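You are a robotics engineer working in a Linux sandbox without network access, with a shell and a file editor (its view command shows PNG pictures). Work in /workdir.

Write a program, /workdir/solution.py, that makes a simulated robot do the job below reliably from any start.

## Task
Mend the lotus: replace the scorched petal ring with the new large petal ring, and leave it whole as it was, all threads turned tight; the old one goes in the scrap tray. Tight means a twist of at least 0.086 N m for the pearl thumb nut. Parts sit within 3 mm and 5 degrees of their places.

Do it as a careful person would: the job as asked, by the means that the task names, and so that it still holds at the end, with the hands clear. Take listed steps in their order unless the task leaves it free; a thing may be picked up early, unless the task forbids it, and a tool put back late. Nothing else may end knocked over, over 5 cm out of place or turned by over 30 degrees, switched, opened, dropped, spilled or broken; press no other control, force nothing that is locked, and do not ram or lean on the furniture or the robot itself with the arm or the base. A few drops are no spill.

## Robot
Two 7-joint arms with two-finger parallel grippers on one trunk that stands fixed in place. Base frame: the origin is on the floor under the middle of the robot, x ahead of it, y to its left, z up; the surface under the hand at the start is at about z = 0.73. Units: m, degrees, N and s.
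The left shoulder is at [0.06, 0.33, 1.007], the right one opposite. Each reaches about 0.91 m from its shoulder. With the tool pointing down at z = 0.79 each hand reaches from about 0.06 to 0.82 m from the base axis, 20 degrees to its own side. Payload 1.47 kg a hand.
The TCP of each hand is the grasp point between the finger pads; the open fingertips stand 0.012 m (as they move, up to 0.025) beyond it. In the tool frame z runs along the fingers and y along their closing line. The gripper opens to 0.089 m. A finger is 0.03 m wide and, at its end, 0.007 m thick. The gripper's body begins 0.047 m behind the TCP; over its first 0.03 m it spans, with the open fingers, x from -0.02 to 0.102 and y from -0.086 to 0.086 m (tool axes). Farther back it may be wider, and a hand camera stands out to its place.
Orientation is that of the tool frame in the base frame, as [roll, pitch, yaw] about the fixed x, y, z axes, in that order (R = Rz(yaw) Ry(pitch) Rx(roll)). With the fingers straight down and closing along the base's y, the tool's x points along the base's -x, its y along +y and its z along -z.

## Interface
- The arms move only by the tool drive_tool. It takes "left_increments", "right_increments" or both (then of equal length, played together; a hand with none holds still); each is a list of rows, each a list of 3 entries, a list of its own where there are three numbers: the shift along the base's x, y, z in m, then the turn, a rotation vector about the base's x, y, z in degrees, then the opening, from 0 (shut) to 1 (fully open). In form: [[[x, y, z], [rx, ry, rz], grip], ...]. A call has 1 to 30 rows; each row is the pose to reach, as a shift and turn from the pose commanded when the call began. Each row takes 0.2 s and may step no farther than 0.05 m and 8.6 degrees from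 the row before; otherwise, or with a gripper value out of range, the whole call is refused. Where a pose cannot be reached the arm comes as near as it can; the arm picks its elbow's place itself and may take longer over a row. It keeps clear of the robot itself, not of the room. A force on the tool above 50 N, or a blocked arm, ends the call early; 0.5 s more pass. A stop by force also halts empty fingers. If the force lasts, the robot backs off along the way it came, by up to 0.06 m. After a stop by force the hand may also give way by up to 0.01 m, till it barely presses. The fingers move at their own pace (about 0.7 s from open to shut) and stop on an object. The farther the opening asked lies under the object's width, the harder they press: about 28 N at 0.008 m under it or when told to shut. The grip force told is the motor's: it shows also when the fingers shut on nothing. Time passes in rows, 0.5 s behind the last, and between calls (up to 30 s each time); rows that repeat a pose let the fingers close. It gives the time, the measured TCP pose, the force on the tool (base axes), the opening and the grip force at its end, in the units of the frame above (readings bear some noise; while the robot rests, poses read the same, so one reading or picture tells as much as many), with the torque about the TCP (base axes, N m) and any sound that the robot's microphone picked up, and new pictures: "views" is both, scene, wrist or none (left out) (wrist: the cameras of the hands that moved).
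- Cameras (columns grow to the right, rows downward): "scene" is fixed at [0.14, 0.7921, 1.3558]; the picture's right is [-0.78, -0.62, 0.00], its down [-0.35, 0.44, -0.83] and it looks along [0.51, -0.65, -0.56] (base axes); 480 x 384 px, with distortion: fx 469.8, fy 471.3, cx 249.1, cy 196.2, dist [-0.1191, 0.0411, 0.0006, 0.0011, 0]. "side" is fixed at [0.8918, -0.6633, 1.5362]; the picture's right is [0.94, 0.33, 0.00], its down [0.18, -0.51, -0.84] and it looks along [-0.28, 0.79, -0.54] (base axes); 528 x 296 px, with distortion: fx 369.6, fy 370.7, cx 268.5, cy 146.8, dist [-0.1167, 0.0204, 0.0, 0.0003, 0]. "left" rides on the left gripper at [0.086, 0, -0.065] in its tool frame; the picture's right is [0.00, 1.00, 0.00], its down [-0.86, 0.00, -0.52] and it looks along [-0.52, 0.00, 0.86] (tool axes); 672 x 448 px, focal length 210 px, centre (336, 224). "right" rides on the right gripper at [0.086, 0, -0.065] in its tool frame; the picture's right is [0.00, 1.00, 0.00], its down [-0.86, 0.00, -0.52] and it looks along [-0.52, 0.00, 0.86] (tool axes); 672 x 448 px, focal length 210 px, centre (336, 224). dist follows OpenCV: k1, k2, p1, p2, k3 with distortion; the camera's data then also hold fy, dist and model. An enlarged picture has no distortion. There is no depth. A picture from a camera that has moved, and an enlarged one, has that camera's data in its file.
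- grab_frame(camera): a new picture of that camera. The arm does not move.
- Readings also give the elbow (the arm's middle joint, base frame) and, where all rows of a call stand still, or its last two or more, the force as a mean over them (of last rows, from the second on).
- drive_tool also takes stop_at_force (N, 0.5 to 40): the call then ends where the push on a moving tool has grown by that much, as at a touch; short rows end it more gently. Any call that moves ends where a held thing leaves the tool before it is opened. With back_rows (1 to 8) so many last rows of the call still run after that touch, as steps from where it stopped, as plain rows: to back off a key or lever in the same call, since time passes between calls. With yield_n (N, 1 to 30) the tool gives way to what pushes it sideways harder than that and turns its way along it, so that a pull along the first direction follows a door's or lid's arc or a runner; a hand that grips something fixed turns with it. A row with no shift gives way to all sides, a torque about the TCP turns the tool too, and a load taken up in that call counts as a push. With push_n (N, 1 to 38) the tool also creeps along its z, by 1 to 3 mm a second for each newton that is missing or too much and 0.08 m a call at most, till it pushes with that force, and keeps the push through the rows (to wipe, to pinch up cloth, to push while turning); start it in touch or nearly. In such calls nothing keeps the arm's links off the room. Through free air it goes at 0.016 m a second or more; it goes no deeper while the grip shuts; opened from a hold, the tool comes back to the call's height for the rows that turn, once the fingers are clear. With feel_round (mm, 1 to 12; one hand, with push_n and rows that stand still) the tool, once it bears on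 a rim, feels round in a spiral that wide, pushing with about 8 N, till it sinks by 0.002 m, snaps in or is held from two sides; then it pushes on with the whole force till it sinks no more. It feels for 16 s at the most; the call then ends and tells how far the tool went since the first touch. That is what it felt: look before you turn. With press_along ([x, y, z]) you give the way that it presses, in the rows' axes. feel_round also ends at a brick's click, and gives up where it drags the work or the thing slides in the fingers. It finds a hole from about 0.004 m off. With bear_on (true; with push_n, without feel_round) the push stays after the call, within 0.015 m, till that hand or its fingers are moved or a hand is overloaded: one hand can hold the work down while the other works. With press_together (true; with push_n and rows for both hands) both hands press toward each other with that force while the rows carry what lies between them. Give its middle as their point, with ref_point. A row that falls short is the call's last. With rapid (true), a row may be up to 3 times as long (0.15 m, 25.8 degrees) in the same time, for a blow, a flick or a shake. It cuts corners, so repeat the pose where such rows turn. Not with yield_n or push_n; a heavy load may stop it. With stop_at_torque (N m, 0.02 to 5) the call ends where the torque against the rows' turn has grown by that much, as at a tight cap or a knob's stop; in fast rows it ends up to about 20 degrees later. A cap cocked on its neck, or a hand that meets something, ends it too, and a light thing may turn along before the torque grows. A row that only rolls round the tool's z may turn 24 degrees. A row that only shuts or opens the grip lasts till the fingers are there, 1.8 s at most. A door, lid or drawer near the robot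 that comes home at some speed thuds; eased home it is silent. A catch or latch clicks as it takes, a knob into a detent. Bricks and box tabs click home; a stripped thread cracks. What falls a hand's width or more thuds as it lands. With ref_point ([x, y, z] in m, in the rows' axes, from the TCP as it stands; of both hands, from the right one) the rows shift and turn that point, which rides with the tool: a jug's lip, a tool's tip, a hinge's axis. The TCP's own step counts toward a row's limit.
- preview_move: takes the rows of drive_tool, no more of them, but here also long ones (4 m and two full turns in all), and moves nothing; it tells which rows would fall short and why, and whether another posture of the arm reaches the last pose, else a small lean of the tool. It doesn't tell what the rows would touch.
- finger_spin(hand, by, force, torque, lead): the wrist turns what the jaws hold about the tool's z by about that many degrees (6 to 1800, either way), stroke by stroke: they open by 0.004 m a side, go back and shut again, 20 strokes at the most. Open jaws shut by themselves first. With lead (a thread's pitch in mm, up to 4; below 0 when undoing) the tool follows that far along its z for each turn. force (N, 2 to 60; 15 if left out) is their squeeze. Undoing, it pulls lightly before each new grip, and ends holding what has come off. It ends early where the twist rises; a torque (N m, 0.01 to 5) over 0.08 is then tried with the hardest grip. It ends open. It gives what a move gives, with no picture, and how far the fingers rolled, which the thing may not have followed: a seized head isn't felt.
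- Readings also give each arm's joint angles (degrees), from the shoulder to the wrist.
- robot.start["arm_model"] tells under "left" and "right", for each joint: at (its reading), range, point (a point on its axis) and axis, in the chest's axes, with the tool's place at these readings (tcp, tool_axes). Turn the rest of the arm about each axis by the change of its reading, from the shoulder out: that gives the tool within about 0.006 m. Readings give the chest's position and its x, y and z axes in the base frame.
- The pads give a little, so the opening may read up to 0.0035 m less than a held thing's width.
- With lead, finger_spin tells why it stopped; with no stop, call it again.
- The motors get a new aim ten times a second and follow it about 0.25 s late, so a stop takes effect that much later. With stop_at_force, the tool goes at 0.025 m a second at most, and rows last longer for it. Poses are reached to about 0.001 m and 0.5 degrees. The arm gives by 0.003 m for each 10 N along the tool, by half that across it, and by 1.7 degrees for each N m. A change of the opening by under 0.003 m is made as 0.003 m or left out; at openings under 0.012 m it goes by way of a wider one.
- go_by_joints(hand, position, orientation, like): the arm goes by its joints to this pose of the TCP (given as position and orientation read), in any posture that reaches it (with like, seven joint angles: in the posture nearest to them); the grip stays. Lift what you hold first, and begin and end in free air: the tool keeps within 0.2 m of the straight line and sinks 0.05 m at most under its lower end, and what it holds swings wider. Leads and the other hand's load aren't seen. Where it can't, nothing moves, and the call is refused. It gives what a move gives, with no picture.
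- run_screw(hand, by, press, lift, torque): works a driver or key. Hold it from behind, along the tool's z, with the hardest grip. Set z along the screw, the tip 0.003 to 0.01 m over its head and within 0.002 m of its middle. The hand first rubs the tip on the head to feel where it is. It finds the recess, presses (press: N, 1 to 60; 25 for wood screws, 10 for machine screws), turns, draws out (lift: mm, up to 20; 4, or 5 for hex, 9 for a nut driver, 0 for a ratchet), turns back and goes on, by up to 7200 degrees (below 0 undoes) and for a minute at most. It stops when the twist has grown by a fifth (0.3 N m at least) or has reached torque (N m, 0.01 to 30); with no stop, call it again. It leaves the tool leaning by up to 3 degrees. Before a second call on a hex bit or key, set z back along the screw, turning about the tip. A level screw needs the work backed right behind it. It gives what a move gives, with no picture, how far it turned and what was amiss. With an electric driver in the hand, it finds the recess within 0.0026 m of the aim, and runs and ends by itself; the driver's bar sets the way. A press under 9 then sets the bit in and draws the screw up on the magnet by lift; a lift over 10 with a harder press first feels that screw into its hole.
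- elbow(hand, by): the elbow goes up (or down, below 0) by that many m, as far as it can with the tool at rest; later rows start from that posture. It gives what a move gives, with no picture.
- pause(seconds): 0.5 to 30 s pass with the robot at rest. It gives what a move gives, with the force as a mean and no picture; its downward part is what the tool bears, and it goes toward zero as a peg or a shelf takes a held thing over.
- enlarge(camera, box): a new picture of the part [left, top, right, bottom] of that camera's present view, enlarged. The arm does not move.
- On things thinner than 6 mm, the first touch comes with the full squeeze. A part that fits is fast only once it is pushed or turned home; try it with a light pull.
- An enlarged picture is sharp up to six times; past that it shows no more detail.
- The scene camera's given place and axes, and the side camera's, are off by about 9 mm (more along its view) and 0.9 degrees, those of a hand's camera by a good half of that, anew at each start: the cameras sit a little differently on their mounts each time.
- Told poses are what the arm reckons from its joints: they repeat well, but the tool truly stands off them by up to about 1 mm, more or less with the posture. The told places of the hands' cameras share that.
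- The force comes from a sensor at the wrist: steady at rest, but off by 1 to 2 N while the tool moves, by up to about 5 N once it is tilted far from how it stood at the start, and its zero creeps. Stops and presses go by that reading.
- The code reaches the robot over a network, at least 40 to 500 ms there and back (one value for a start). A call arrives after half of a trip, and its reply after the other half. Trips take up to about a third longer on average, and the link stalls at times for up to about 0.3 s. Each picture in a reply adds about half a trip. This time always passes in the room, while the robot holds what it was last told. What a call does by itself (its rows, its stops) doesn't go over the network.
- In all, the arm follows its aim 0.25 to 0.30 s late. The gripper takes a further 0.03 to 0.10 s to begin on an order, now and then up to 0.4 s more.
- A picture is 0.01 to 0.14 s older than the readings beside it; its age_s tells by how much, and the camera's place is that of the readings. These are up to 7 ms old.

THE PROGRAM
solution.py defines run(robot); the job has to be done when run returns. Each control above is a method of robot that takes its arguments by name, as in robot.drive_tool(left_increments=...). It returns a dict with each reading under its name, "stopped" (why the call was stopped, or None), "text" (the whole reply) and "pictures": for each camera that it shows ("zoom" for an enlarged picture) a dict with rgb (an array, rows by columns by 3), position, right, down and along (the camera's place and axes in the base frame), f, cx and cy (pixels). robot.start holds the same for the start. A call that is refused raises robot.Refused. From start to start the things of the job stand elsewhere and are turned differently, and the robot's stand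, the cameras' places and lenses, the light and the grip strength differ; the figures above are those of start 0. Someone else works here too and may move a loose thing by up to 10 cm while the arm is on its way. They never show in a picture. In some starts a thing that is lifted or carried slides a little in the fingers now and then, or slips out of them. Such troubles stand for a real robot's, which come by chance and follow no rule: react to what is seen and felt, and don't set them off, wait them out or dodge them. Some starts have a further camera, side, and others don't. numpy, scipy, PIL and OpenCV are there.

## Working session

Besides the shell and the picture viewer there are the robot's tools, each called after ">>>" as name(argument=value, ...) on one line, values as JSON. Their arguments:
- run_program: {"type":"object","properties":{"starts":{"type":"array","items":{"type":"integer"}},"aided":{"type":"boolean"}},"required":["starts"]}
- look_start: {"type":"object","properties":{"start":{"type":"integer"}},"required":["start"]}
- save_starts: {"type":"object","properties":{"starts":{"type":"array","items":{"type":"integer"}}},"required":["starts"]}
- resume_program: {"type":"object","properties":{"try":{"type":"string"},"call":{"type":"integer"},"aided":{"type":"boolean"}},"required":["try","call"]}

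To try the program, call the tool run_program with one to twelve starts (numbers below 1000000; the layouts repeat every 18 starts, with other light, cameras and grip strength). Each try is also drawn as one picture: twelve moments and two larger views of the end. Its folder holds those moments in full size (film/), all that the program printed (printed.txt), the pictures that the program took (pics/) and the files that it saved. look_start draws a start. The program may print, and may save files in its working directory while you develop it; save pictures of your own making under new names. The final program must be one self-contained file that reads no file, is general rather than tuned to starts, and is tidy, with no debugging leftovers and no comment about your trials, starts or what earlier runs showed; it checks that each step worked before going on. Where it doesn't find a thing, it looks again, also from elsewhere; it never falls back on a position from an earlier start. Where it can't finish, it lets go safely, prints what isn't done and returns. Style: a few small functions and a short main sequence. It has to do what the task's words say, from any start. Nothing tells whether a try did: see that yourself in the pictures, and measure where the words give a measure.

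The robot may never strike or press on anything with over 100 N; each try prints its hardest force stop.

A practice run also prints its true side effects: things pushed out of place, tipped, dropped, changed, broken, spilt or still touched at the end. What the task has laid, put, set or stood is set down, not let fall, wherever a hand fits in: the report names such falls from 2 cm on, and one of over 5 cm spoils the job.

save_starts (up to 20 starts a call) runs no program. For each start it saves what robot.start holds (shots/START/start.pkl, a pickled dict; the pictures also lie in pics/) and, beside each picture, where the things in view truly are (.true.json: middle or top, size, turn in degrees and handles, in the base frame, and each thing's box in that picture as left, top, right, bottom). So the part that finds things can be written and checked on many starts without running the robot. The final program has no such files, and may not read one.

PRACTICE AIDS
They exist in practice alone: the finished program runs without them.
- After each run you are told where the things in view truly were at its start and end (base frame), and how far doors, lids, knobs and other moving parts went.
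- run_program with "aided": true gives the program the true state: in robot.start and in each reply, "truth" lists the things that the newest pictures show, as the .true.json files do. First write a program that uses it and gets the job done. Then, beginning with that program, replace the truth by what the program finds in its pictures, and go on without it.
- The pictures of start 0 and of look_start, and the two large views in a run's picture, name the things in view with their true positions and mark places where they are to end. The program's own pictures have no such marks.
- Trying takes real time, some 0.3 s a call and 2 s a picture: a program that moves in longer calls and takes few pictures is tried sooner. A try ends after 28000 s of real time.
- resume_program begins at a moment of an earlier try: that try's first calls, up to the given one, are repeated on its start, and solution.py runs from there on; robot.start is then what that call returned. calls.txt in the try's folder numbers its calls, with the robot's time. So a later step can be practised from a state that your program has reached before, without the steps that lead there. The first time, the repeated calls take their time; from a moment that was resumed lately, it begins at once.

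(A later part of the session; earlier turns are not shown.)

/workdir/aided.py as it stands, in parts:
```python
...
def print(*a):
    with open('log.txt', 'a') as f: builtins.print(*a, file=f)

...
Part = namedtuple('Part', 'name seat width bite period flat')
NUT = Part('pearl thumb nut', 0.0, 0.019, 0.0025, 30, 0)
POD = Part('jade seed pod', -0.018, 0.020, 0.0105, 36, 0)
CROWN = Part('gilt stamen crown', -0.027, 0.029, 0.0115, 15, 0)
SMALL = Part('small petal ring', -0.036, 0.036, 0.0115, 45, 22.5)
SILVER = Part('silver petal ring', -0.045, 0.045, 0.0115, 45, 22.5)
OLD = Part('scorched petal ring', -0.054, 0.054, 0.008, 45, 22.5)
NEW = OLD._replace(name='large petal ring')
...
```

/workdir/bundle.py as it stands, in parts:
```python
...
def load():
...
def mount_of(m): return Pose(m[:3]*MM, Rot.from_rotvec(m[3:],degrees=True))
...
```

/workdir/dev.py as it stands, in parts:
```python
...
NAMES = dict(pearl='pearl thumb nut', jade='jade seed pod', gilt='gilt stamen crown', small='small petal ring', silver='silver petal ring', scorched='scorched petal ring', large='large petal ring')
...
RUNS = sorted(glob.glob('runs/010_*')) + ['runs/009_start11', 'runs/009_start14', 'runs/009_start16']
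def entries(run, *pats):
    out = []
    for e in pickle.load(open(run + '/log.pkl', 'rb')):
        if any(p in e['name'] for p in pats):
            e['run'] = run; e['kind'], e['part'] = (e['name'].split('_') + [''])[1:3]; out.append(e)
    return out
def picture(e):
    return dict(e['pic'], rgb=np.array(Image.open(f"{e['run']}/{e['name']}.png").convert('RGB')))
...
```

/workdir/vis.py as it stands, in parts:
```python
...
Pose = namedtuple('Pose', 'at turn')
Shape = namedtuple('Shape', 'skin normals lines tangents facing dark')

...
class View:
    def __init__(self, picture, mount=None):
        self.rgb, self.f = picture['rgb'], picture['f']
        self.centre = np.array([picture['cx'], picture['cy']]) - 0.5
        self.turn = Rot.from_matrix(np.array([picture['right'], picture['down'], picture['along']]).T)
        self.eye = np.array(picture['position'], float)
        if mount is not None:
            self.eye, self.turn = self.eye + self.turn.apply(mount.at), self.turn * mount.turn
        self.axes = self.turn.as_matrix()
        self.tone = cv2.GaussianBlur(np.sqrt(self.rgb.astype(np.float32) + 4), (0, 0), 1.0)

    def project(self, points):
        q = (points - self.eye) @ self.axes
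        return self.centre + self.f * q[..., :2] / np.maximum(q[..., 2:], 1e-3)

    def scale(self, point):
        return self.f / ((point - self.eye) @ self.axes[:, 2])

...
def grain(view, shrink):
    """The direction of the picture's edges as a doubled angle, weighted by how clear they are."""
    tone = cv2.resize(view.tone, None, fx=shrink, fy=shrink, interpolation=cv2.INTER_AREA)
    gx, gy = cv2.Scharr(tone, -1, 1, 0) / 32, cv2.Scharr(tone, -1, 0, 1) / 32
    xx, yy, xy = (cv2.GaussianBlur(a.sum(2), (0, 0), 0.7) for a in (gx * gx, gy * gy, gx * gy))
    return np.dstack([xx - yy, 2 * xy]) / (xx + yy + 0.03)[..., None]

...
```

View /workdir/v/a.png

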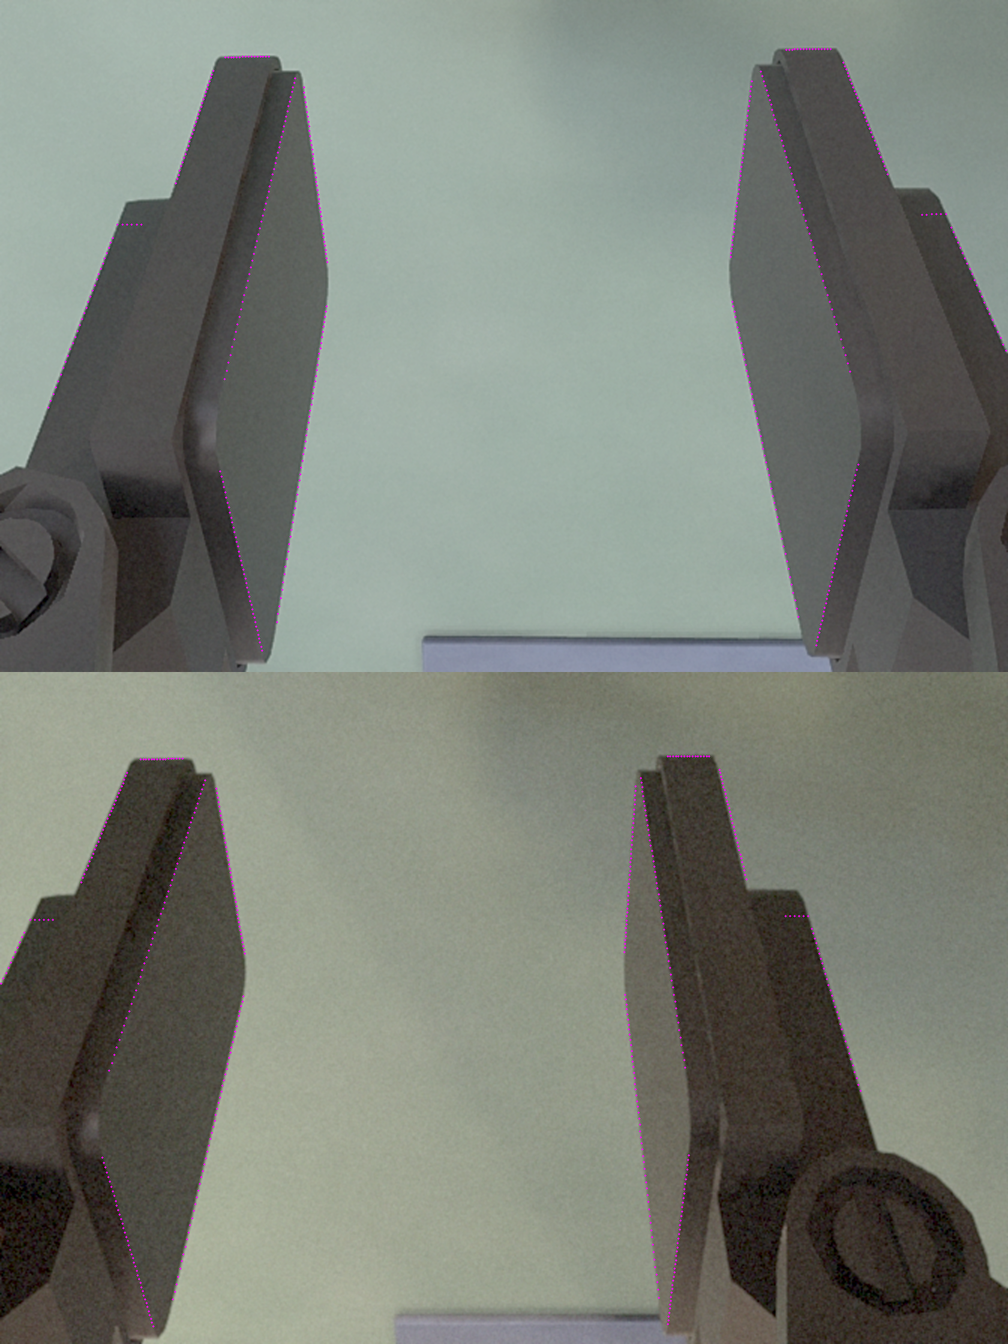

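```bash
cd /workdir && grep -h -i -B3 -A1 "left the tool" runs/010_start*/log.txt runs/009_start*/log.txt | cut -c1-190 | head -60; cat > c0.py <<'E'
from dev import *
from bundle import mount_of
P,M,st=pickle.load(open('bundle.pkl','rb')); ims=[]
def feats(rgb):
    l=np.log(rgb.astype(np.float32)+6); return np.stack([l[...,1]-(l[...,0]+l[...,2])/2, l[...,0]-l[...,2], l.mean(-1)],-1)
S={}
for run in RUNS:
    for e in entries(run,'survey_full','above_full','wide_large','wide_silver','wide_jade','wide_gilt'):
        v=View(picture(e),mount_of(M[run])); F=feats(v.rgb); ref=np.median(F[20:240,200:470].reshape(-1,3),0)
        S.setdefault('table',[]).append(ref)
        for n,full in list(NAMES.items())+[('tray','scrap tray')]:
            if full not in e['seen']: continue
            t=e['truth'][full]; c=np.array(t['centre']); r=max(t['size'][:2])/2*.75
            if c[2]>.76 and (n!='pearl'): continue
            if c[2]>.76: n='lotus'
            px=v.project(c); s=v.scale(c)*r
            if not(20<px[0]<650 and 20<px[1]<255): continue
            yy,xx=np.mgrid[:448,:672]; m=np.hypot(xx-px[0],yy-px[1])<s
            S.setdefault(n,[]).append(F[m].mean(0)-ref)
        if e['kind']=='above':
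            o=np.clip((F-ref)*[350,130,100]+128,0,255).astype(np.uint8); ims.append(np.hstack([v.rgb,np.dstack([o[...,0]]*3),np.dstack([o[...,1]]*3)]))
for n,a in S.items(): print(n,len(a),np.round(np.percentile(a,[2,50,98],axis=0).T,2).tolist())
Image.fromarray(np.vstack([ims[i] for i in (0,2,7,11)])).resize((1512,1344),Image.LANCZOS).save('v/a.png')
E
python c0.py
```

```text
   pull False 0.8:[ 0.3  0.2 -0.2] 2.0:[ 0.3  0.3 -0.1] 4.2:[ 0.   0.3 -0.2] 5.3:[ 0.2  0.1 -0.2] 0.0182
off after 8 t=93.1 [0.6973 0.0801 0.8788] [179.8 0.3 123.5] [0.0 -0.6 -0.2] 0.0182 28.0
   best 32 0.3 [ 0.  0. -1.]
EVENT t=103.3 [0.548 0.0199 0.8823] [-179.9 -0.2 -180.0] [-0.3 -0.4 -0.1] 0.007 0.1 STOP stopped in row 17 (left hand): the held thing left the tool; the commanded pose is now the measured o
   held pearl [ 0.517 -0.002  0.722] 75.0 122 ('inhand', [31.5, -22.5, 28.3], 75, 0.007)
--
grip small t=299.3 [0.5176 0.1603 0.766] [179.9 0.0 -164.3] [-0.2 -0.5 -0.1] 0.0352 27.2
   lift small [0.518 0.16  0.742] -97.0 0 ('inhand', [-0.9, 0.0, 27.0], 247, 0.0352)
   best 44 0.9 [ 0.  0. -1.]
EVENT t=304.2 [0.6986 0.0802 0.8937] [179.8 -0.1 -157.9] [-0.4 -0.2 -0.1] 0.0282 6.7 STOP stopped in row 5 (left hand): the held thing left the tool; the commanded pose is now the measured o
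   hover small [0.698 0.082 0.905] -96.0 17 ('inhand', [-0.2, 1.6, -32.8], 242, 0.0282)
--
grip gilt t=303.1 [0.4693 0.1205 0.7664] [-180.0 -0.2 -166.1] [-0.2 0.4 0.4] 0.028 18.2
   lift gilt [0.469 0.12  0.742] -61.0 0 ('inhand', [-0.3, 0.4, 26.7], 285, 0.028)
   best 33 0.2 [ 0.  0. -1.]
EVENT t=307.3 [0.5978 0.0802 0.8935] [179.9 -0.3 -171.8] [-0.1 0.3 -0.3] 0.0208 0.1 STOP stopped in row 4 (left hand): the held thing left the tool; the commanded pose is now the measured on
   hover gilt [0.329 0.056 0.73 ] -111.0 180 ('inhand', [269.2, 14.2, 151.0], 241, 0.0208)
--
EVENT t=107.0 [0.6959 0.079 0.8706] [179.9 -0.5 -173.1] [7.3 -4.9 -21.6] 0.0189 27.9 ['stops so far: 2, the hardest at 64 N']
   best 29 0.6 [ 0.  0. -1.]
EVENT t=108.0 [0.687 0.0786 0.8763] [-179.2 -0.4 -173.2] [-7.0 0.9 4.4] 0.0182 16.7 STOP stopped in row 2 (left hand): the force on the tool passed its limit at 50 N (the readings are from a
EVENT t=109.6 [0.6289 0.1456 0.8162] [-179.1 -0.2 -172.8] [-0.2 -0.3 0.0] 0.0115 0.0 STOP stopped in row 3 (left hand): the held thing left the tool; the commanded pose is now the measured o
   held jade [0.698 0.08  0.822] -101.0 0
--
EVENT t=132.1 [0.6981 0.08 0.8496] [179.9 0.0 -163.8] [-0.5 -0.3 0.0] 0.0406 0.1 ['stops so far: 3, the hardest at 64 N']
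EVENT t=134.1 [0.698 0.0799 0.8495] [179.9 0.0 -163.8] [-0.4 -0.8 0.2] 0.0282 27.9 ['stops so far: 3, the hardest at 64 N']
grip gilt t=134.1 [0.698 0.0799 0.8495] [179.9 0.0 -163.8] [-0.4 -0.8 0.2] 0.0282 27.9
EVENT t=135.6 [0.6982 0.08 0.889] [-179.9 -0.2 -163.8] [-0.4 -0.1 0.3] 0.0211 0.0 STOP stopped in row 4 (left hand): the held thing left the tool; the commanded pose is now the measured one 
   best 29 537.3 [ 0.  0. -1.]
--
EVENT t=242.1 [0.6983 0.08 0.8398] [-179.9 -0.2 177.4] [-0.4 -0.1 0.1] 0.0483 0.1 ['stops so far: 3, the hardest at 64 N']
EVENT t=244.0 [0.6977 0.0801 0.839] [180.0 -0.1 177.4] [-0.6 -0.7 0.1] 0.0352 26.9 ['stops so far: 3, the hardest at 64 N']
grip small t=244.0 [0.6977 0.0801 0.839] [180.0 -0.1 177.4] [-0.6 -0.7 0.1] 0.0352 26.9
EVENT t=246.3 [0.6981 0.08 0.8905] [180.0 0.0 177.4] [-0.8 -0.8 0.3] 0.0282 0.0 STOP stopped in row 5 (left hand): the held thing left the tool; the commanded pose is now the measured one ['
   best 35 0.0 [ 0.  0. -1.]
--
EVENT t=260.8 [0.6984 0.0801 0.8304] [-179.9 -0.1 -171.7] [-0.2 -0.3 0.3] 0.0573 0.0 ['stops so far: 3, the hardest at 64 N']
EVENT t=262.7 [0.6982 0.0803 0.8299] [-179.9 -0.1 -171.2] [-0.4 -0.4 -0.3] 0.0448 27.5 ['stops so far: 3, the hardest at 64 N']
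grip silver t=262.7 [0.6982 0.0803 0.8299] [-179.9 -0.1 -171.2] [-0.4 -0.4 -0.3] 0.0448 27.5
EVENT t=264.8 [0.6975 0.0798 0.8858] [-179.9 0.0 -171.3] [-0.6 -0.2 -1.0] 0.0368 0.2 STOP stopped in row 6 (left hand): the held thing left the tool; the commanded pose is now the measured o
   best 30 0.5 [ 0.  0. -1.]
--
EVENT t=282.4 [0.6988 0.0794 0.8202] [-179.6 0.2 -141.7] [-1.8 0.5 4.8] 0.0656 0.0 ['stops so far: 3, the hardest at 64 N']
EVENT t=284.2 [0.6988 0.0795 0.8203] [-179.8 0.2 -141.7] [-4.1 1.0 5.8] 0.0544 27.6 ['stops so far: 3, the hardest at 64 N']
grip scorched t=284.2 [0.6988 0.0795 0.8203] [-179.8 0.2 -141.7] [-4.1 1.0 5.8] 0.0544 27.6
EVENT t=286.5 [0.6982 0.0799 0.8772] [-179.9 0.0 -141.7] [-0.5 -0.4 -0.1] 0.0464 0.0 STOP stopped in row 7 (left hand): the held thing left the tool; the commanded pose is now the measured o
EVENT t=288.6 [0.653 -0.0347 0.8776] [-179.8 -0.2 173.4] [-0.7 -0.3 -0.3] 0.0464 0.1 ['stops so far: 3, the hardest at 64 N']
--
   best 60 2.5 [ 0.  0. -1.]
EVENT t=314.1 [0.5919 0.1029 0.8885] [180.0 0.1 -166.5] [-0.1 -0.2 0.1] 0.0544 27.7 ['stops so far: 3, the hardest at 64 N']
EVENT t=316.1 [0.6959 0.0781 0.8911] [179.8 -0.2 -141.4] [-7.3 0.3 5.8] 0.0541 27.1 ['stops so far: 3, the hardest at 64 N']
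EVENT t=317.5 [0.7004 0.0818 0.8799] [179.8 -0.1 -141.3] [-0.2 -0.2 -0.2] 0.0461 0.0 STOP stopped in row 1 (left hand): the held thing left the tool; the commanded pose is now the measured o
   hover large [0.611 0.151 0.723] 176.0 16
hover t=317.5 [0.7004 0.0818 0.8799] [179.8 -0.1 -141.3] [-0.2 -0.2 -0.2] 0.0461 0.0 STOP stopped in row 1 (left hand): the held thing left the tool; the commanded pose is now the measured o
EVENT t=319.0 [0.6996 0.082 0.8926] [179.7 -0.1 -141.4] [-0.7 -0.4 -0.4] 0.0461 0.0 STOP stopped in row 1 (left hand): the held thing left the tool; the commanded pose is now the measured on
EVENT t=320.7 [0.6104 0.1507 0.9303] [-179.9 0.4 -173.0] [-0.3 -0.1 0.0] 0.0678 0.0 ['stops so far: 3, the hardest at 64 N']
--
   best 60 2.5 [ 0.  0. -1.]
EVENT t=332.5 [0.6073 0.15 0.8867] [-179.9 -0.1 -155.6] [-0.3 -0.3 -0.4] 0.0544 27.7 ['stops so far: 3, the hardest at 64 N']
EVENT t=334.0 [0.6978 0.0917 0.8927] [178.5 0.3 -140.9] [-14.2 16.3 13.1] 0.0544 27.6 ['stops so far: 3, the hardest at 64 N']
table 91 [[-0.03, 0.11, 0.15], [-0.11, 0.0, 0.15], [4.43, 4.67, 4.86]]
lotus 29 [[-0.09, -0.06, -0.01], [0.14, 0.3, 0.47], [0.1, 0.5, 0.66]]
large 45 [[-0.2, -0.18, -0.04], [0.98, 1.12, 1.25], [-0.61, -0.33, -0.11]]
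tray 51 [[-0.15, -0.13, -0.05], [0.06, 0.12, 0.23], [-0.74, -0.24, 0.65]]
pearl 44 [[-0.08, -0.05, 0.02], [0.21, 0.37, 0.61], [-0.02, 0.29, 0.52]]
jade 43 [[0.13, 0.25, 0.28], [-0.04, 0.03, 0.12], [-0.37, -0.17, 0.01]]
gilt 33 [[0.09, 0.17, 0.22], [0.61, 1.03, 1.22], [-0.72, -0.43, 0.07]]
small 19 [[-0.22, -0.18, -0.15], [1.06, 1.22, 1.32], [-0.9, -0.65, -0.42]]
silver 18 [[-0.15, -0.13, -0.11], [0.03, 0.09, 0.14], [-0.01, 0.18, 0.28]]
scorched 25 [[-0.18, -0.17, -0.05], [0.11, 0.17, 0.3], [-1.33, -1.14, -0.95]]
```

View /workdir/v/a.png

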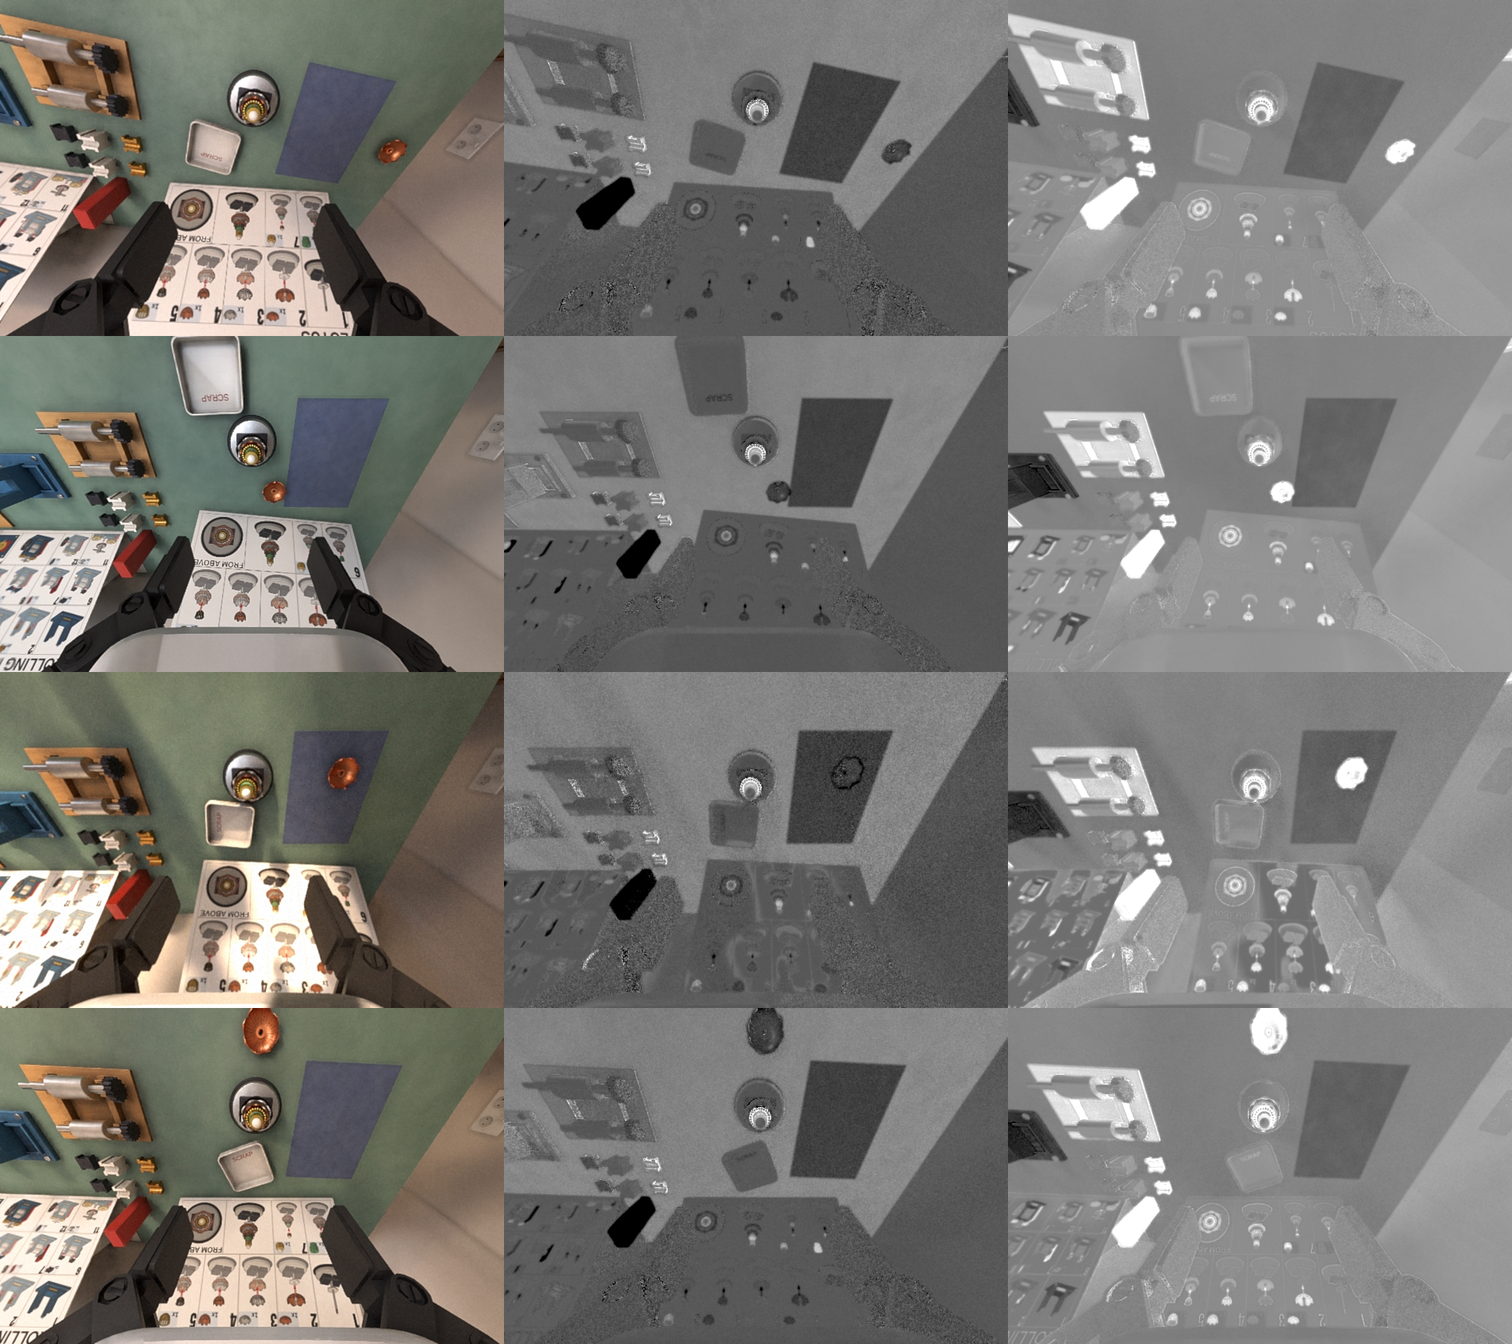

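```bash
cd /workdir && cat > c_vis.py <<'E'
"""Mend the lotus: swap its scorched petal ring for the new one, with the left hand and its camera."""
from collections import namedtuple
from dataclasses import dataclass
from itertools import product

import cv2
import numpy as np
from scipy.interpolate import PchipInterpolator
from scipy.spatial.transform import Rotation

MM = 0.001
UP = np.array([0.0, 0.0, 1.0])


class Unfinished(Exception):
    """A step could not be done."""


# ---------------------------------------------------------------- geometry

@dataclass(frozen=True, eq=False)
class Pose:
    at: np.ndarray
    turn: Rotation

    def __mul__(self, other):
        return Pose(self.place(other.at), self.turn * other.turn)

    def inv(self):
        return Pose(-self.turn.inv().apply(self.at), self.turn.inv())

    def place(self, points):
        return points @ self.turn.as_matrix().T + self.at

    def shifted(self, by):
        return Pose(self.at + by, self.turn)

    def nudged(self, step):
        """The pose shifted (mm) and turned (degrees) by six numbers."""
        return Pose(self.at + step[:3] * MM, Rotation.from_rotvec(step[3:], degrees=True) * self.turn)

    @property
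    def tilt(self):
        return np.degrees(np.arccos(np.clip(self.turn.apply(UP)[2], -1, 1)))

    @property
    def yaw(self):
        x, y, _ = self.turn.apply([0, 1, 0])
        return np.degrees(np.arctan2(-x, y))


def about(axis, degrees):
    return Rotation.from_euler(axis, degrees, degrees=True)


def unit(vectors):
    return vectors / (np.linalg.norm(vectors, axis=-1, keepdims=True) + 1e-12)


def apart(a, b):
    """The level distance between points."""
    return np.linalg.norm(a[..., :2] - b[..., :2], axis=-1)


def wrapped(angle, period):
    return (angle + period / 2) % period - period / 2


# ---------------------------------------------------------------- shapes (mm, from the middle of the foot)

Shape = namedtuple('Shape', 'skin normals lines tangents facing dark')


def polar(r, angle, h):
    r, angle, h = np.broadcast_arrays(r, np.radians(angle), h)
    return np.stack([r * np.cos(angle), r * np.sin(angle), h], -1)


def resample(points, step):
    points = np.array(points, float)
    way = np.r_[0, np.cumsum(np.linalg.norm(np.diff(points, axis=0), axis=1))]
    count = max(2, round(way[-1] / step))
    return np.stack([np.interp((np.arange(count) + 0.5) / count * way[-1], way, c) for c in points.T], -1)


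def surface(grid):
    normals = unit(np.cross(np.gradient(grid, axis=1), np.gradient(grid, axis=0)))
    return grid.reshape(-1, 3), normals.reshape(-1, 3)


def lathe(profile, step=0.45, centre=0.0):
    r, h = resample(profile, step).T[:, :, None]
    return surface(polar(r, np.linspace(0, 360, int(2 * np.pi * r.max() / step)), h) + centre)


def ball(radius, centre):
    return lathe(polar(radius, np.linspace(-60, 88, 20), 0)[:, :2], 0.3, centre)


def line(points, facing=0.0, dark=False):
    return points, unit(np.gradient(points, axis=0)), np.broadcast_to(facing, points.shape), np.full(len(points), dark)


def edge(points, step=0.5):
    return line(resample(points, step))


def circle(r, h, centre=0.0):
    return edge(polar(r, np.arange(0, 361, 3), h) + centre)


def shape(skins, lines):
    """Skins give contours and hide what lies behind them; lines are edges or dark marks."""
    skin, normals = [np.concatenate(c) for c in zip(*skins)] or np.zeros((2, 0, 3))
    points, *rest = [np.concatenate(c) for c in zip(*lines)]
    return Shape(skin * MM, normals, points * MM, *rest)


def hub():
    return ([lathe([(3.3, 0), (7.6, 0), (7.6, 9), (4.3, 9), (3.3, 8.2), (3.3, 0)])],
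            [circle(r, h) for r in (7.6, 4.3) for h in (0, 9)])


def ring_shape(radius):
    skins, lines = hub()
    flare = PchipInterpolator([0.9, 1.5, 3.5, 6.5, 10, 14, 19], [0, 0.177, 0.482, 0.714, 0.883, 0.973, 1])

    def wall(angle, across, h, inset=0.0):
        slope = flare(h, 1) * (radius - 7.5)
        outward = unit(polar(1, angle + 22.5 * across, -slope))
        r = 7.5 + (radius - 7.5) * flare(h) * (1 - 0.055 * across ** 2)
        return polar(r, angle + 22.5 * across, h) - inset * outward, outward

    across, along = np.linspace(-1, 1, int(radius * 1.8) | 1), np.linspace(0, 1, int(radius * 2.8)) ** 1.5
    rim = np.interp(abs(across), [0, 0.25, 0.5, 0.75, 1], [19.5, 17.75, 16.55, 14.95, 12.55])
    for angle in range(0, 360, 45):
        skins.append(surface(wall(angle, across, 0.9 + (rim - 0.9) * along[:, None])[0]))
        lines.append(line(wall(angle, across, rim)[0]))
        for side, (inset, sign) in product((-1, 0, 1), ((0, 1), (0.7, -1))):
            h = 1.3 + (15.3 if side else 16.1) * along[::2]
            vein, outward = wall(angle, side * np.interp(h, [0, 12, 17], [0.544, 0.53, 0.272]), h, inset)
            lines.append(line(vein, sign * outward, dark=True))
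    return shape(skins, lines)


def crown_shape():
    skins, lines = hub()
    path = resample([(7.3, 0, 1.2), (9.5, 0, 2.25), (12.25, 0, 5.8), (13.65, 0, 16.3)], 0.5)
    outward = np.cross([0, 1, 0], unit(np.gradient(path, axis=0)))
    turn = np.linspace(0, 2 * np.pi, 13)[:, None]
    rib = path[:, None] + 0.76 * (outward[:, None] * np.cos(turn) + np.sin(turn) * [0, 1, 0])
    for angle in range(0, 360, 15):
        skins += [surface(rib @ about('z', angle).as_matrix().T), ball(1.36, polar(13.65, angle, 17.3))]
    return shape(skins, lines)


def pod_shape():
    profile = [(3.45, 0), (8.25, 0), (8.25, 7.8), (10.35, 7.8), (10.35, 18), (3.45, 18), (3.45, 0)]
    seeds = [circle(1.04, 18, polar(8.95, angle, 0)) for angle in range(0, 360, 36)]
    return shape([lathe(profile)], [circle(*corner) for corner in profile[:-1]] + seeds)


def nut_shape():
    profile = [(2.6, 0), (6.95, 0), (6.95, 3.2), (9.3, 3.2), (9.3, 12.65), (4, 12.65)]
    return shape([lathe(profile), ball(6.26, UP * 16.2)], [circle(*profile[k]) for k in (1, 3, 4)])


def tray_shape():
    angles = np.arange(0.5, 362, 3)
    corners = polar(40.5 * np.sqrt(2), angles // 90 * 90 + 45, 0)
    return shape([], [edge(corners + polar(r, angles, 23), 1.5) for r in (12, 8)])


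def fingers_shape(opening):
    """The straight edges of both fingers in the tool's frame."""
    edges = np.array([
        [(11.5, 0.4, 22.8), (-11.5, 0.4, 22.8)], [(11, 0.4, -15.05), (-11, 0.4, -15.05)],
        [(14.9, 0.4, 20), (14.9, 0.4, -11)], [(-14.9, 0.4, 20), (-14.9, 0.4, -11)],
        [(15, 7.88, 21), (15, 7.88, 7)], [(14.7, 3.3, 23.35), (14.7, 7.3, 23.35)], [(8, 14.5, 8), (8, 14.5, -8)]])
    return shape([], [edge((ends + [0, opening / MM / 2, 0]) * [1, side, 1]) for ends in edges for side in (-1, 1)])


@dataclass(frozen=True, eq=False)
class Thing:
    name: str
    shape: Shape
    radius: float
    period: float           # it looks the same after this turn
    colour: tuple           # greenness, warmth and lightness beside the table's
    seat: float = 0.0       # height of its foot on the stem, from the tight nut's foot
    width: float = 0.0      # between the fingers
    bite: float = 0.0       # height of the fingertips over its foot
    belt: float = 0.0       # height of its widest band
    flat: float = 0.0       # turn of the hand that gives each finger two petals


GOLD, COPPER = (0.17, 1.0, -0.4), (-0.18, 1.15, -0.45)
NUT = Thing('pearl thumb nut', nut_shape(), 0.0095, 360, (0.05, 0.6, 0.1), 0.0, 0.0186, 0.0025, 0.008)
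POD = Thing('seed pod', pod_shape(), 0.0104, 36, (0.25, 0.03, -0.2), -0.018, 0.020, 0.0105, 0.013)
CROWN = Thing('stamen crown', crown_shape(), 0.015, 15, GOLD, -0.027, 0.0283, 0.0115, 0.013)
SMALL = Thing('small petal ring', ring_shape(18.75), 0.019, 45, COPPER, -0.036, 0.0352, 0.0115, 0.016, 22.5)
SILVER = Thing('silver petal ring', ring_shape(23.85), 0.024, 45, (-0.13, 0.1, 0.2), -0.045, 0.0448, 0.0115, 0.016, 22.5)
NEW = Thing('new petal ring', ring_shape(28.7), 0.029, 45, COPPER, -0.054, 0.0544, 0.008, 0.016, 22.5)
OLD = Thing('scorched petal ring', NEW.shape, 0.029, 45, (-0.17, 0.17, -1.15), -0.054, 0.0544, 0.008, 0.016, 22.5)
TRAY = Thing('scrap tray', tray_shape(), 0.055, 90, (-0.13, 0.12, 0.1))


# ---------------------------------------------------------------- fitting shapes to pictures

class View:
    """A picture with its camera."""

    def __init__(self, picture, correction):
        self.rgb, self.f = picture['rgb'], picture['f']
        self.size = np.array(self.rgb.shape[1::-1])
        self.centre = np.array([picture['cx'], picture['cy']]) - 0.5
        axes = np.array([picture['right'], picture['down'], picture['along']]).T
        self.camera = Pose(np.array(picture['position'], float), Rotation.from_matrix(axes)) * correction
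        self.tone = cv2.GaussianBlur(np.sqrt(self.rgb.astype(np.float32) + 4), (0, 0), 1.0)

    def project(self, points):
        seen = (points - self.camera.at) @ self.camera.turn.as_matrix()
        return self.centre + self.f * seen[..., :2] / np.maximum(seen[..., 2:], MM)

    def scale(self, point):
        """Pixels to the millimetre at a point."""
        return self.f * MM / max(0.03, self.camera.inv().place(point)[2])

    def meet(self, pixel, height):
        ray = self.camera.turn.apply(np.r_[(pixel - self.centre) / self.f, 1])
        return self.camera.at + ray * (height - self.camera.at[2]) / ray[2]

    def shows(self, pixels):
        return ((pixels > 2) & (pixels < self.size - 3)).all(-1)


def sample(image, pixels):
    return cv2.remap(image, pixels.astype(np.float32), None, cv2.INTER_LINEAR, borderMode=cv2.BORDER_REPLICATE)


def unhidden(eye, points, skin):
    """Which points the skin leaves in sight, by a coarse depth picture."""
    if not len(skin):
        return np.ones(len(points), bool)
    rays = np.r_[points, skin] - eye
    depth = np.linalg.norm(rays, axis=1)
    sideways = np.linalg.svd(eye[None])[2][1:]
    cells = (rays @ sideways.T * (np.linalg.norm(eye) / depth / (0.6 * MM))[:, None] // 1).astype(int)
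    cells -= cells.min(0) - 3
    nearest = np.full(cells.max(0) + 4, 9, np.float32)
    np.minimum.at(nearest, tuple(cells[len(points):].T), depth[len(points):].astype(np.float32))
    nearest = cv2.dilate(cv2.erode(nearest, np.ones((3, 3))), np.ones((5, 5)))
    return depth[:len(points)] < nearest[tuple(cells[:len(points)].T)] + 1.2 * MM


def outline(view, shape, pose):
    """What a view shows of a shape: points on it, their pixels, the normals there, and which are dark marks."""
    eye = pose.inv().place(view.camera.at)
    slant = np.einsum('ij,ij->i', unit(eye - shape.skin), shape.normals)
    limb = np.flatnonzero(slant[:-1] * slant[1:] < 0)
    limb += abs(slant[limb + 1]) < abs(slant[limb])
    limb = limb[abs(slant[limb]) < 0.3]
    front = np.sum(unit(eye - shape.lines) * shape.facing, 1) >= 0.2 * shape.dark
    points = np.r_[shape.skin[limb], shape.lines[front]]
    tangents = np.r_[unit(np.cross(eye - shape.skin[limb], shape.normals[limb])), shape.tangents[front]]
    dark = np.r_[np.zeros(len(limb), bool), shape.dark[front]]
    keep = unhidden(eye, points, shape.skin)
    pixels = view.project(pose.place(points[keep]))
    along = unit(view.project(pose.place(points[keep] + tangents[keep] * 0.1 * MM)) - pixels)
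    return points[keep], pixels, along[:, ::-1] * [-1, 1], dark[keep]


def grain(view, shrink):
    """The direction of the picture's edges as a doubled angle, weighted by how clear they are."""
    tone = cv2.resize(view.tone, None, fx=shrink, fy=shrink, interpolation=cv2.INTER_AREA)
    gx, gy = cv2.Scharr(tone, -1, 1, 0) / 32, cv2.Scharr(tone, -1, 0, 1) / 32
    xx, yy, xy = (cv2.GaussianBlur(a.sum(2), (0, 0), 0.7) for a in (gx * gx, gy * gy, gx * gy))
    return np.dstack([xx - yy, 2 * xy]) / (xx + yy + 0.03)[..., None]


def slide(view, shape, poses, reach, cell=0.5):
    """Slide each pose over the picture to where its outline lies best; give (score, pose), best first."""
    scale = view.scale(poses[0].at)
    shrink = min(1.0, 1 / (scale * cell))
    n = int(reach / MM * scale * shrink) + 1
    field = np.pad(grain(view, shrink), [(2 * n, 2 * n), (2 * n, 2 * n), (0, 0)])
    found = []
    for pose in poses:
        _, pixels, normals, _ = outline(view, shape, pose)
        cells = np.round((pixels + 0.5) * shrink - 0.5).astype(int) + n
        inside = ((cells >= 0) & (cells < np.array(field.shape[1::-1]) - 2 * n)).all(1)
        if inside.mean() > 0.5:
            low, high = cells[inside].min(0), cells[inside].max(0) + 1
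            x, y = normals[inside].T
            stamp = np.zeros((*(high - low)[::-1], 2), np.float32)
            np.add.at(stamp, tuple((cells[inside] - low).T[::-1]), np.c_[x * x - y * y, 2 * x * y] / len(cells))
            window = field[low[1]:high[1] + 2 * n, low[0]:high[0] + 2 * n]
            _, score, _, spot = cv2.minMaxLoc(cv2.matchTemplate(window, stamp, cv2.TM_CCORR))
            at = view.meet(view.project(pose.at) + (np.array(spot) - n) / shrink, pose.at[2])
            found.append((score, Pose(at, pose.turn)))
    return sorted(found, key=lambda match: -match[0])


def nearest_edges(view, pixels, normals, dark, reach):
    """How far along its normal the next clear edge or dark mark lies from each pixel, and how clear it is."""
    steps = np.arange(-reach - 2, reach + 2.1, 0.5)
    cut = sample(view.tone, pixels[:, None] + normals[:, None] * steps[:, None])
    slope = np.linalg.norm(cut[:, 5:-3] - cut[:, 3:-5], axis=2)
    dip = np.maximum(0, (cut[:, 8:] + cut[:, :-8] - 2 * cut[:, 4:-4]).mean(2))
    clear, steps = np.where(dark[:, None], dip / 2, slope), steps[4:-4]
    peaks = clear[:, 1:-1] * (clear[:, 1:-1] >= np.maximum(clear[:, 2:], clear[:, :-2]))
    rows, k = np.arange(len(pixels)), np.argmax(np.sqrt(peaks) * np.exp(-(steps[1:-1] / reach) ** 2), 1)
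    a, b, c = (clear[rows, k + d] for d in range(3))
    offset = steps[k + 1] + np.clip(0.25 * (a - c) / (a - 2 * b + c - 1e-9), -0.25, 0.25)
    return offset, view.shows(pixels) * peaks[rows, k] ** 2 / (peaks[rows, k] ** 2 + 0.03)


def refine(view, shape, pose, spread):
    """Pull a pose onto the edges; spread says how far (mm, degrees) it may be off. Gives (score, pose)."""
    step, prior = np.zeros(6), 1 / np.square(spread)
    scale = view.scale(pose.at)
    for reach in (1.2, 1.0, 0.8, 0.6, 0.45, 0.3, 0.3):
        points, pixels, normals, dark = outline(view, shape, pose.nudged(step))
        gaps, clear = nearest_edges(view, pixels, normals, dark, max(2, round(reach * scale)))
        shifts = [view.project(pose.nudged(step + 0.1 * way).place(points)) - pixels for way in np.eye(6)]
        effect, gaps, change = np.sum(np.array(shifts) * normals, 2).T * 10 / scale, gaps / scale, np.zeros(6)
        for _ in range(4):
            weighted = effect.T * 10 * clear / (1 + ((gaps - effect @ change) / (reach / 3)) ** 2) ** 2
            change = np.linalg.solve(weighted @ effect + np.diag(prior), weighted @ gaps - prior * step)
        step += change
    return np.mean(clear * np.exp(-((gaps - effect @ change) / 0.17) ** 2)), pose.nudged(step)


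def fit(view, shape, poses, reach, spread):
    """The best (score, pose) of a shape near any of some guesses."""
    rough = [pose for _, pose in slide(view, shape, poses, reach)[:5]]
    closer = slide(view, shape, rough, 2 * MM)[:4] if rough else []
    return max([refine(view, shape, pose, spread) for _, pose in closer], key=lambda match: match[0], default=(0, None))


def resting(thing, at, turn):
    """The pose of a thing that rests, turned so, on a level surface with its middle over a point."""
    middle = turn.apply(UP * 0.01) * [1, 1, 0]
    return Pose(at - middle - UP * min(turn.apply(thing.shape.skin)[:, 2], default=0), turn)


def standing(thing, tilt=0):
    """The turns that an upright or upturned thing may have."""
    step = min(10, 0.08 / thing.radius + 1) if thing.period < 360 else 360
    return [about('z', yaw) * about('y', tilt) for yaw in np.arange(0, thing.period, step)]


def toppled(thing):
    """The turns that a fallen part may have."""
    if thing.flat:
        return standing(thing, 180)
    rolls = (0, 5, 10) if thing is CROWN else (0,)
    return standing(thing, 180) + [about('z', yaw) * about('y', tilt) * about('z', roll)
                                   for yaw in range(0, 360, 8) for tilt in (80, 92, 106, 122) for roll in rolls]
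E
cat > dev.py <<'E'
import pickle, glob, time, numpy as np, cv2
from PIL import Image
from c_vis import *
cv2.setNumThreads(1)
NAMES = dict(pearl='pearl thumb nut', jade='jade seed pod', gilt='gilt stamen crown', small='small petal ring', silver='silver petal ring', scorched='scorched petal ring', large='large petal ring', tray='scrap tray')
THING = dict(pearl=NUT, jade=POD, gilt=CROWN, small=SMALL, silver=SILVER, scorched=OLD, large=NEW, tray=TRAY)
RUNS = sorted(glob.glob('runs/010_*')) + ['runs/009_start11', 'runs/009_start14', 'runs/009_start16']
ID = Pose(np.zeros(3), Rotation.identity())
def entries(run, *pats):
    out = []
    for e in pickle.load(open(run + '/log.pkl', 'rb')):
        if any(p in e['name'] for p in pats):
            e['run'] = run; e['kind'], e['part'] = (e['name'].split('_') + [''])[1:3]; out.append(e)
    return out
def picture(e):
    return dict(e['pic'], rgb=np.array(Image.open(f"{e['run']}/{e['name']}.png").convert('RGB')))
def true_pose(e, part=None):
    t = e['truth'][NAMES[part or e['part']]]
    yaw = -67.5 if t['yaw'] == -67 and e['kind'] == 'on' else t['yaw']
    return Pose(np.array([*t['centre'][:2], t['foot_top_z'][0]]), about('z', yaw))
def tool(e): return Pose(e['p'], Rotation.from_matrix(e['R']))
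def draw(view, shp, pose, k=2, half=None, img=None):
    if img is None: img = cv2.resize(view.rgb, None, fx=k, fy=k, interpolation=cv2.INTER_CUBIC)
    _, px, _, d = outline(view, shp, pose)
    for (u, v), dd in zip((px + 0.5) * k - 0.5, d):
        cv2.circle(img, (int(round(u * 4)), int(round(v * 4))), 4, (0, 255, 255) if dd else (255, 0, 255), -1, cv2.LINE_AA, 2)
    if half:
        c = ((view.project(pose.place(UP * 0.01)) + .5) * k); h = int(half * 1000 * view.scale(pose.at) * k)
        img = cv2.getRectSubPix(img, (2 * h, 2 * h), (float(c[0]), float(c[1])))
    return img
def sheet(imgs, name, cols=3, size=500):
    o = Image.new('RGB', (size * cols, size * ((len(imgs) + cols - 1) // cols)))
    for k, i in enumerate(imgs):
        i = Image.fromarray(i); s = size / max(i.size)
        o.paste(i.resize((int(i.width * s), int(i.height * s)), Image.LANCZOS), (k % cols * size, k // cols * size))
    o.save(name)
def vec(p): return np.r_[p.at*1000, p.turn.as_rotvec(degrees=True)]
E
python - <<'E'
import pickle,sys
class X(pickle.Unpickler): pass
P,M,st=pickle.load(open('/workdir/bundle.pkl','rb')); pickle.dump(M,open('/workdir/M.pkl','wb'))
E
cat > k0.py <<'E'
from dev import *
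M=pickle.load(open('M.pkl','rb')); C={}
def calib(e,dw=0):
    v=View(picture(e),ID); T=tool(e)
    g=[T.shifted(v.camera.turn.apply(np.array(d)*MM)) for d in product((-8,0,8),(-8,0,8),range(-20,21,3))]
    sc,p=fit(v,fingers_shape(e['w']+dw*MM),g,0.006,[9,9,9,1,1,1])
    return sc, v.camera.inv()*T*p.inv()*v.camera
for run in RUNS:
    out=[]
    for e in entries(run,'fingers'):
        t=time.time(); sc,c=calib(e); C[run,e['part']]=c
        out.append(f"{sc:.2f} {np.round(vec(c)-M[run],2)}")
    print(run[-7:],*out,round(time.time()-t,1))
pickle.dump({k:vec(c) for k,c in C.items()},open('C.pkl','wb'))
E
export OMP_NUM_THREADS=1 OPENBLAS_NUM_THREADS=1; python k0.py
```

```text
_start0 0.85 [ 0.02 -0.23 -0.26  0.21  0.02 -0.05] 0.84 [-0.39  0.11 -0.21  0.31  0.06 -0.07] 0.7
_start1 0.92 [-0.28 -0.1   0.3   0.29  0.02  0.1 ] 0.93 [-0.51 -0.44 -0.15  0.17  0.01  0.12] 0.8
start10 0.94 [-0.4  -0.42  0.14  0.3   0.12 -0.06] 0.95 [ 0.14 -0.1   0.62  0.35  0.11 -0.02] 0.7
start13 0.86 [ 0.1   0.5  -0.28  0.39  0.02  0.04] 0.90 [-0.03  0.28 -0.06  0.38  0.04  0.18] 0.7
start15 0.84 [-0.09  0.95 -0.66  0.15  0.05 -0.05] 0.87 [-0.07  1.21  0.43  0.18  0.01  0.09] 0.6
_start2 0.92 [ 0.05  0.79  0.28 -0.   -0.06  0.07] 0.94 [0.05 0.95 0.46 0.13 0.02 0.12] 0.6
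_start3 0.86 [ 0.24  0.25  0.01  0.1  -0.03  0.02] 0.93 [-0.31  0.41  0.14  0.27 -0.02 -0.02] 0.6
_start4 0.78 [-0.4   0.74 -0.67  0.01  0.15  0.05] 0.87 [-0.47  1.09 -0.44  0.12  0.12  0.04] 0.6
_start5 0.91 [-0.1   0.42  0.29  0.23 -0.05 -0.02] 0.94 [-0.04 -0.08  0.24  0.17 -0.01  0.04] 0.6
_start6 0.85 [-0.46 -0.1  -0.63  0.17  0.03 -0.12] 0.94 [-0.26  0.27 -0.11  0.3   0.05  0.02] 0.8
_start8 0.92 [ 0.19 -0.62  0.11  0.17  0.06  0.05] 0.96 [ 0.49 -0.71  0.19  0.25  0.12  0.09] 0.6
_start9 0.87 [ 0.1   1.26 -0.5   0.17 -0.   -0.07] 0.88 [ 0.02  1.76 -0.6   0.36  0.04  0.  ] 0.9
start11 0.80 [-0.58 -0.21 -0.65 -0.19  0.02 -0.17] 0.83 [-0.59  0.54 -1.17  0.04  0.03 -0.18] 0.6
start14 0.94 [ 0.11  0.48 -0.29  0.34  0.04  0.01] 0.93 [-0.2   0.86 -0.81  0.23  0.   -0.07] 0.7
start16 0.89 [ 0.1   0.34 -0.43  0.35 -0.03  0.06] 0.90 [ 0.14  0.55 -0.56  0.26 -0.02  0.08] 0.6
```

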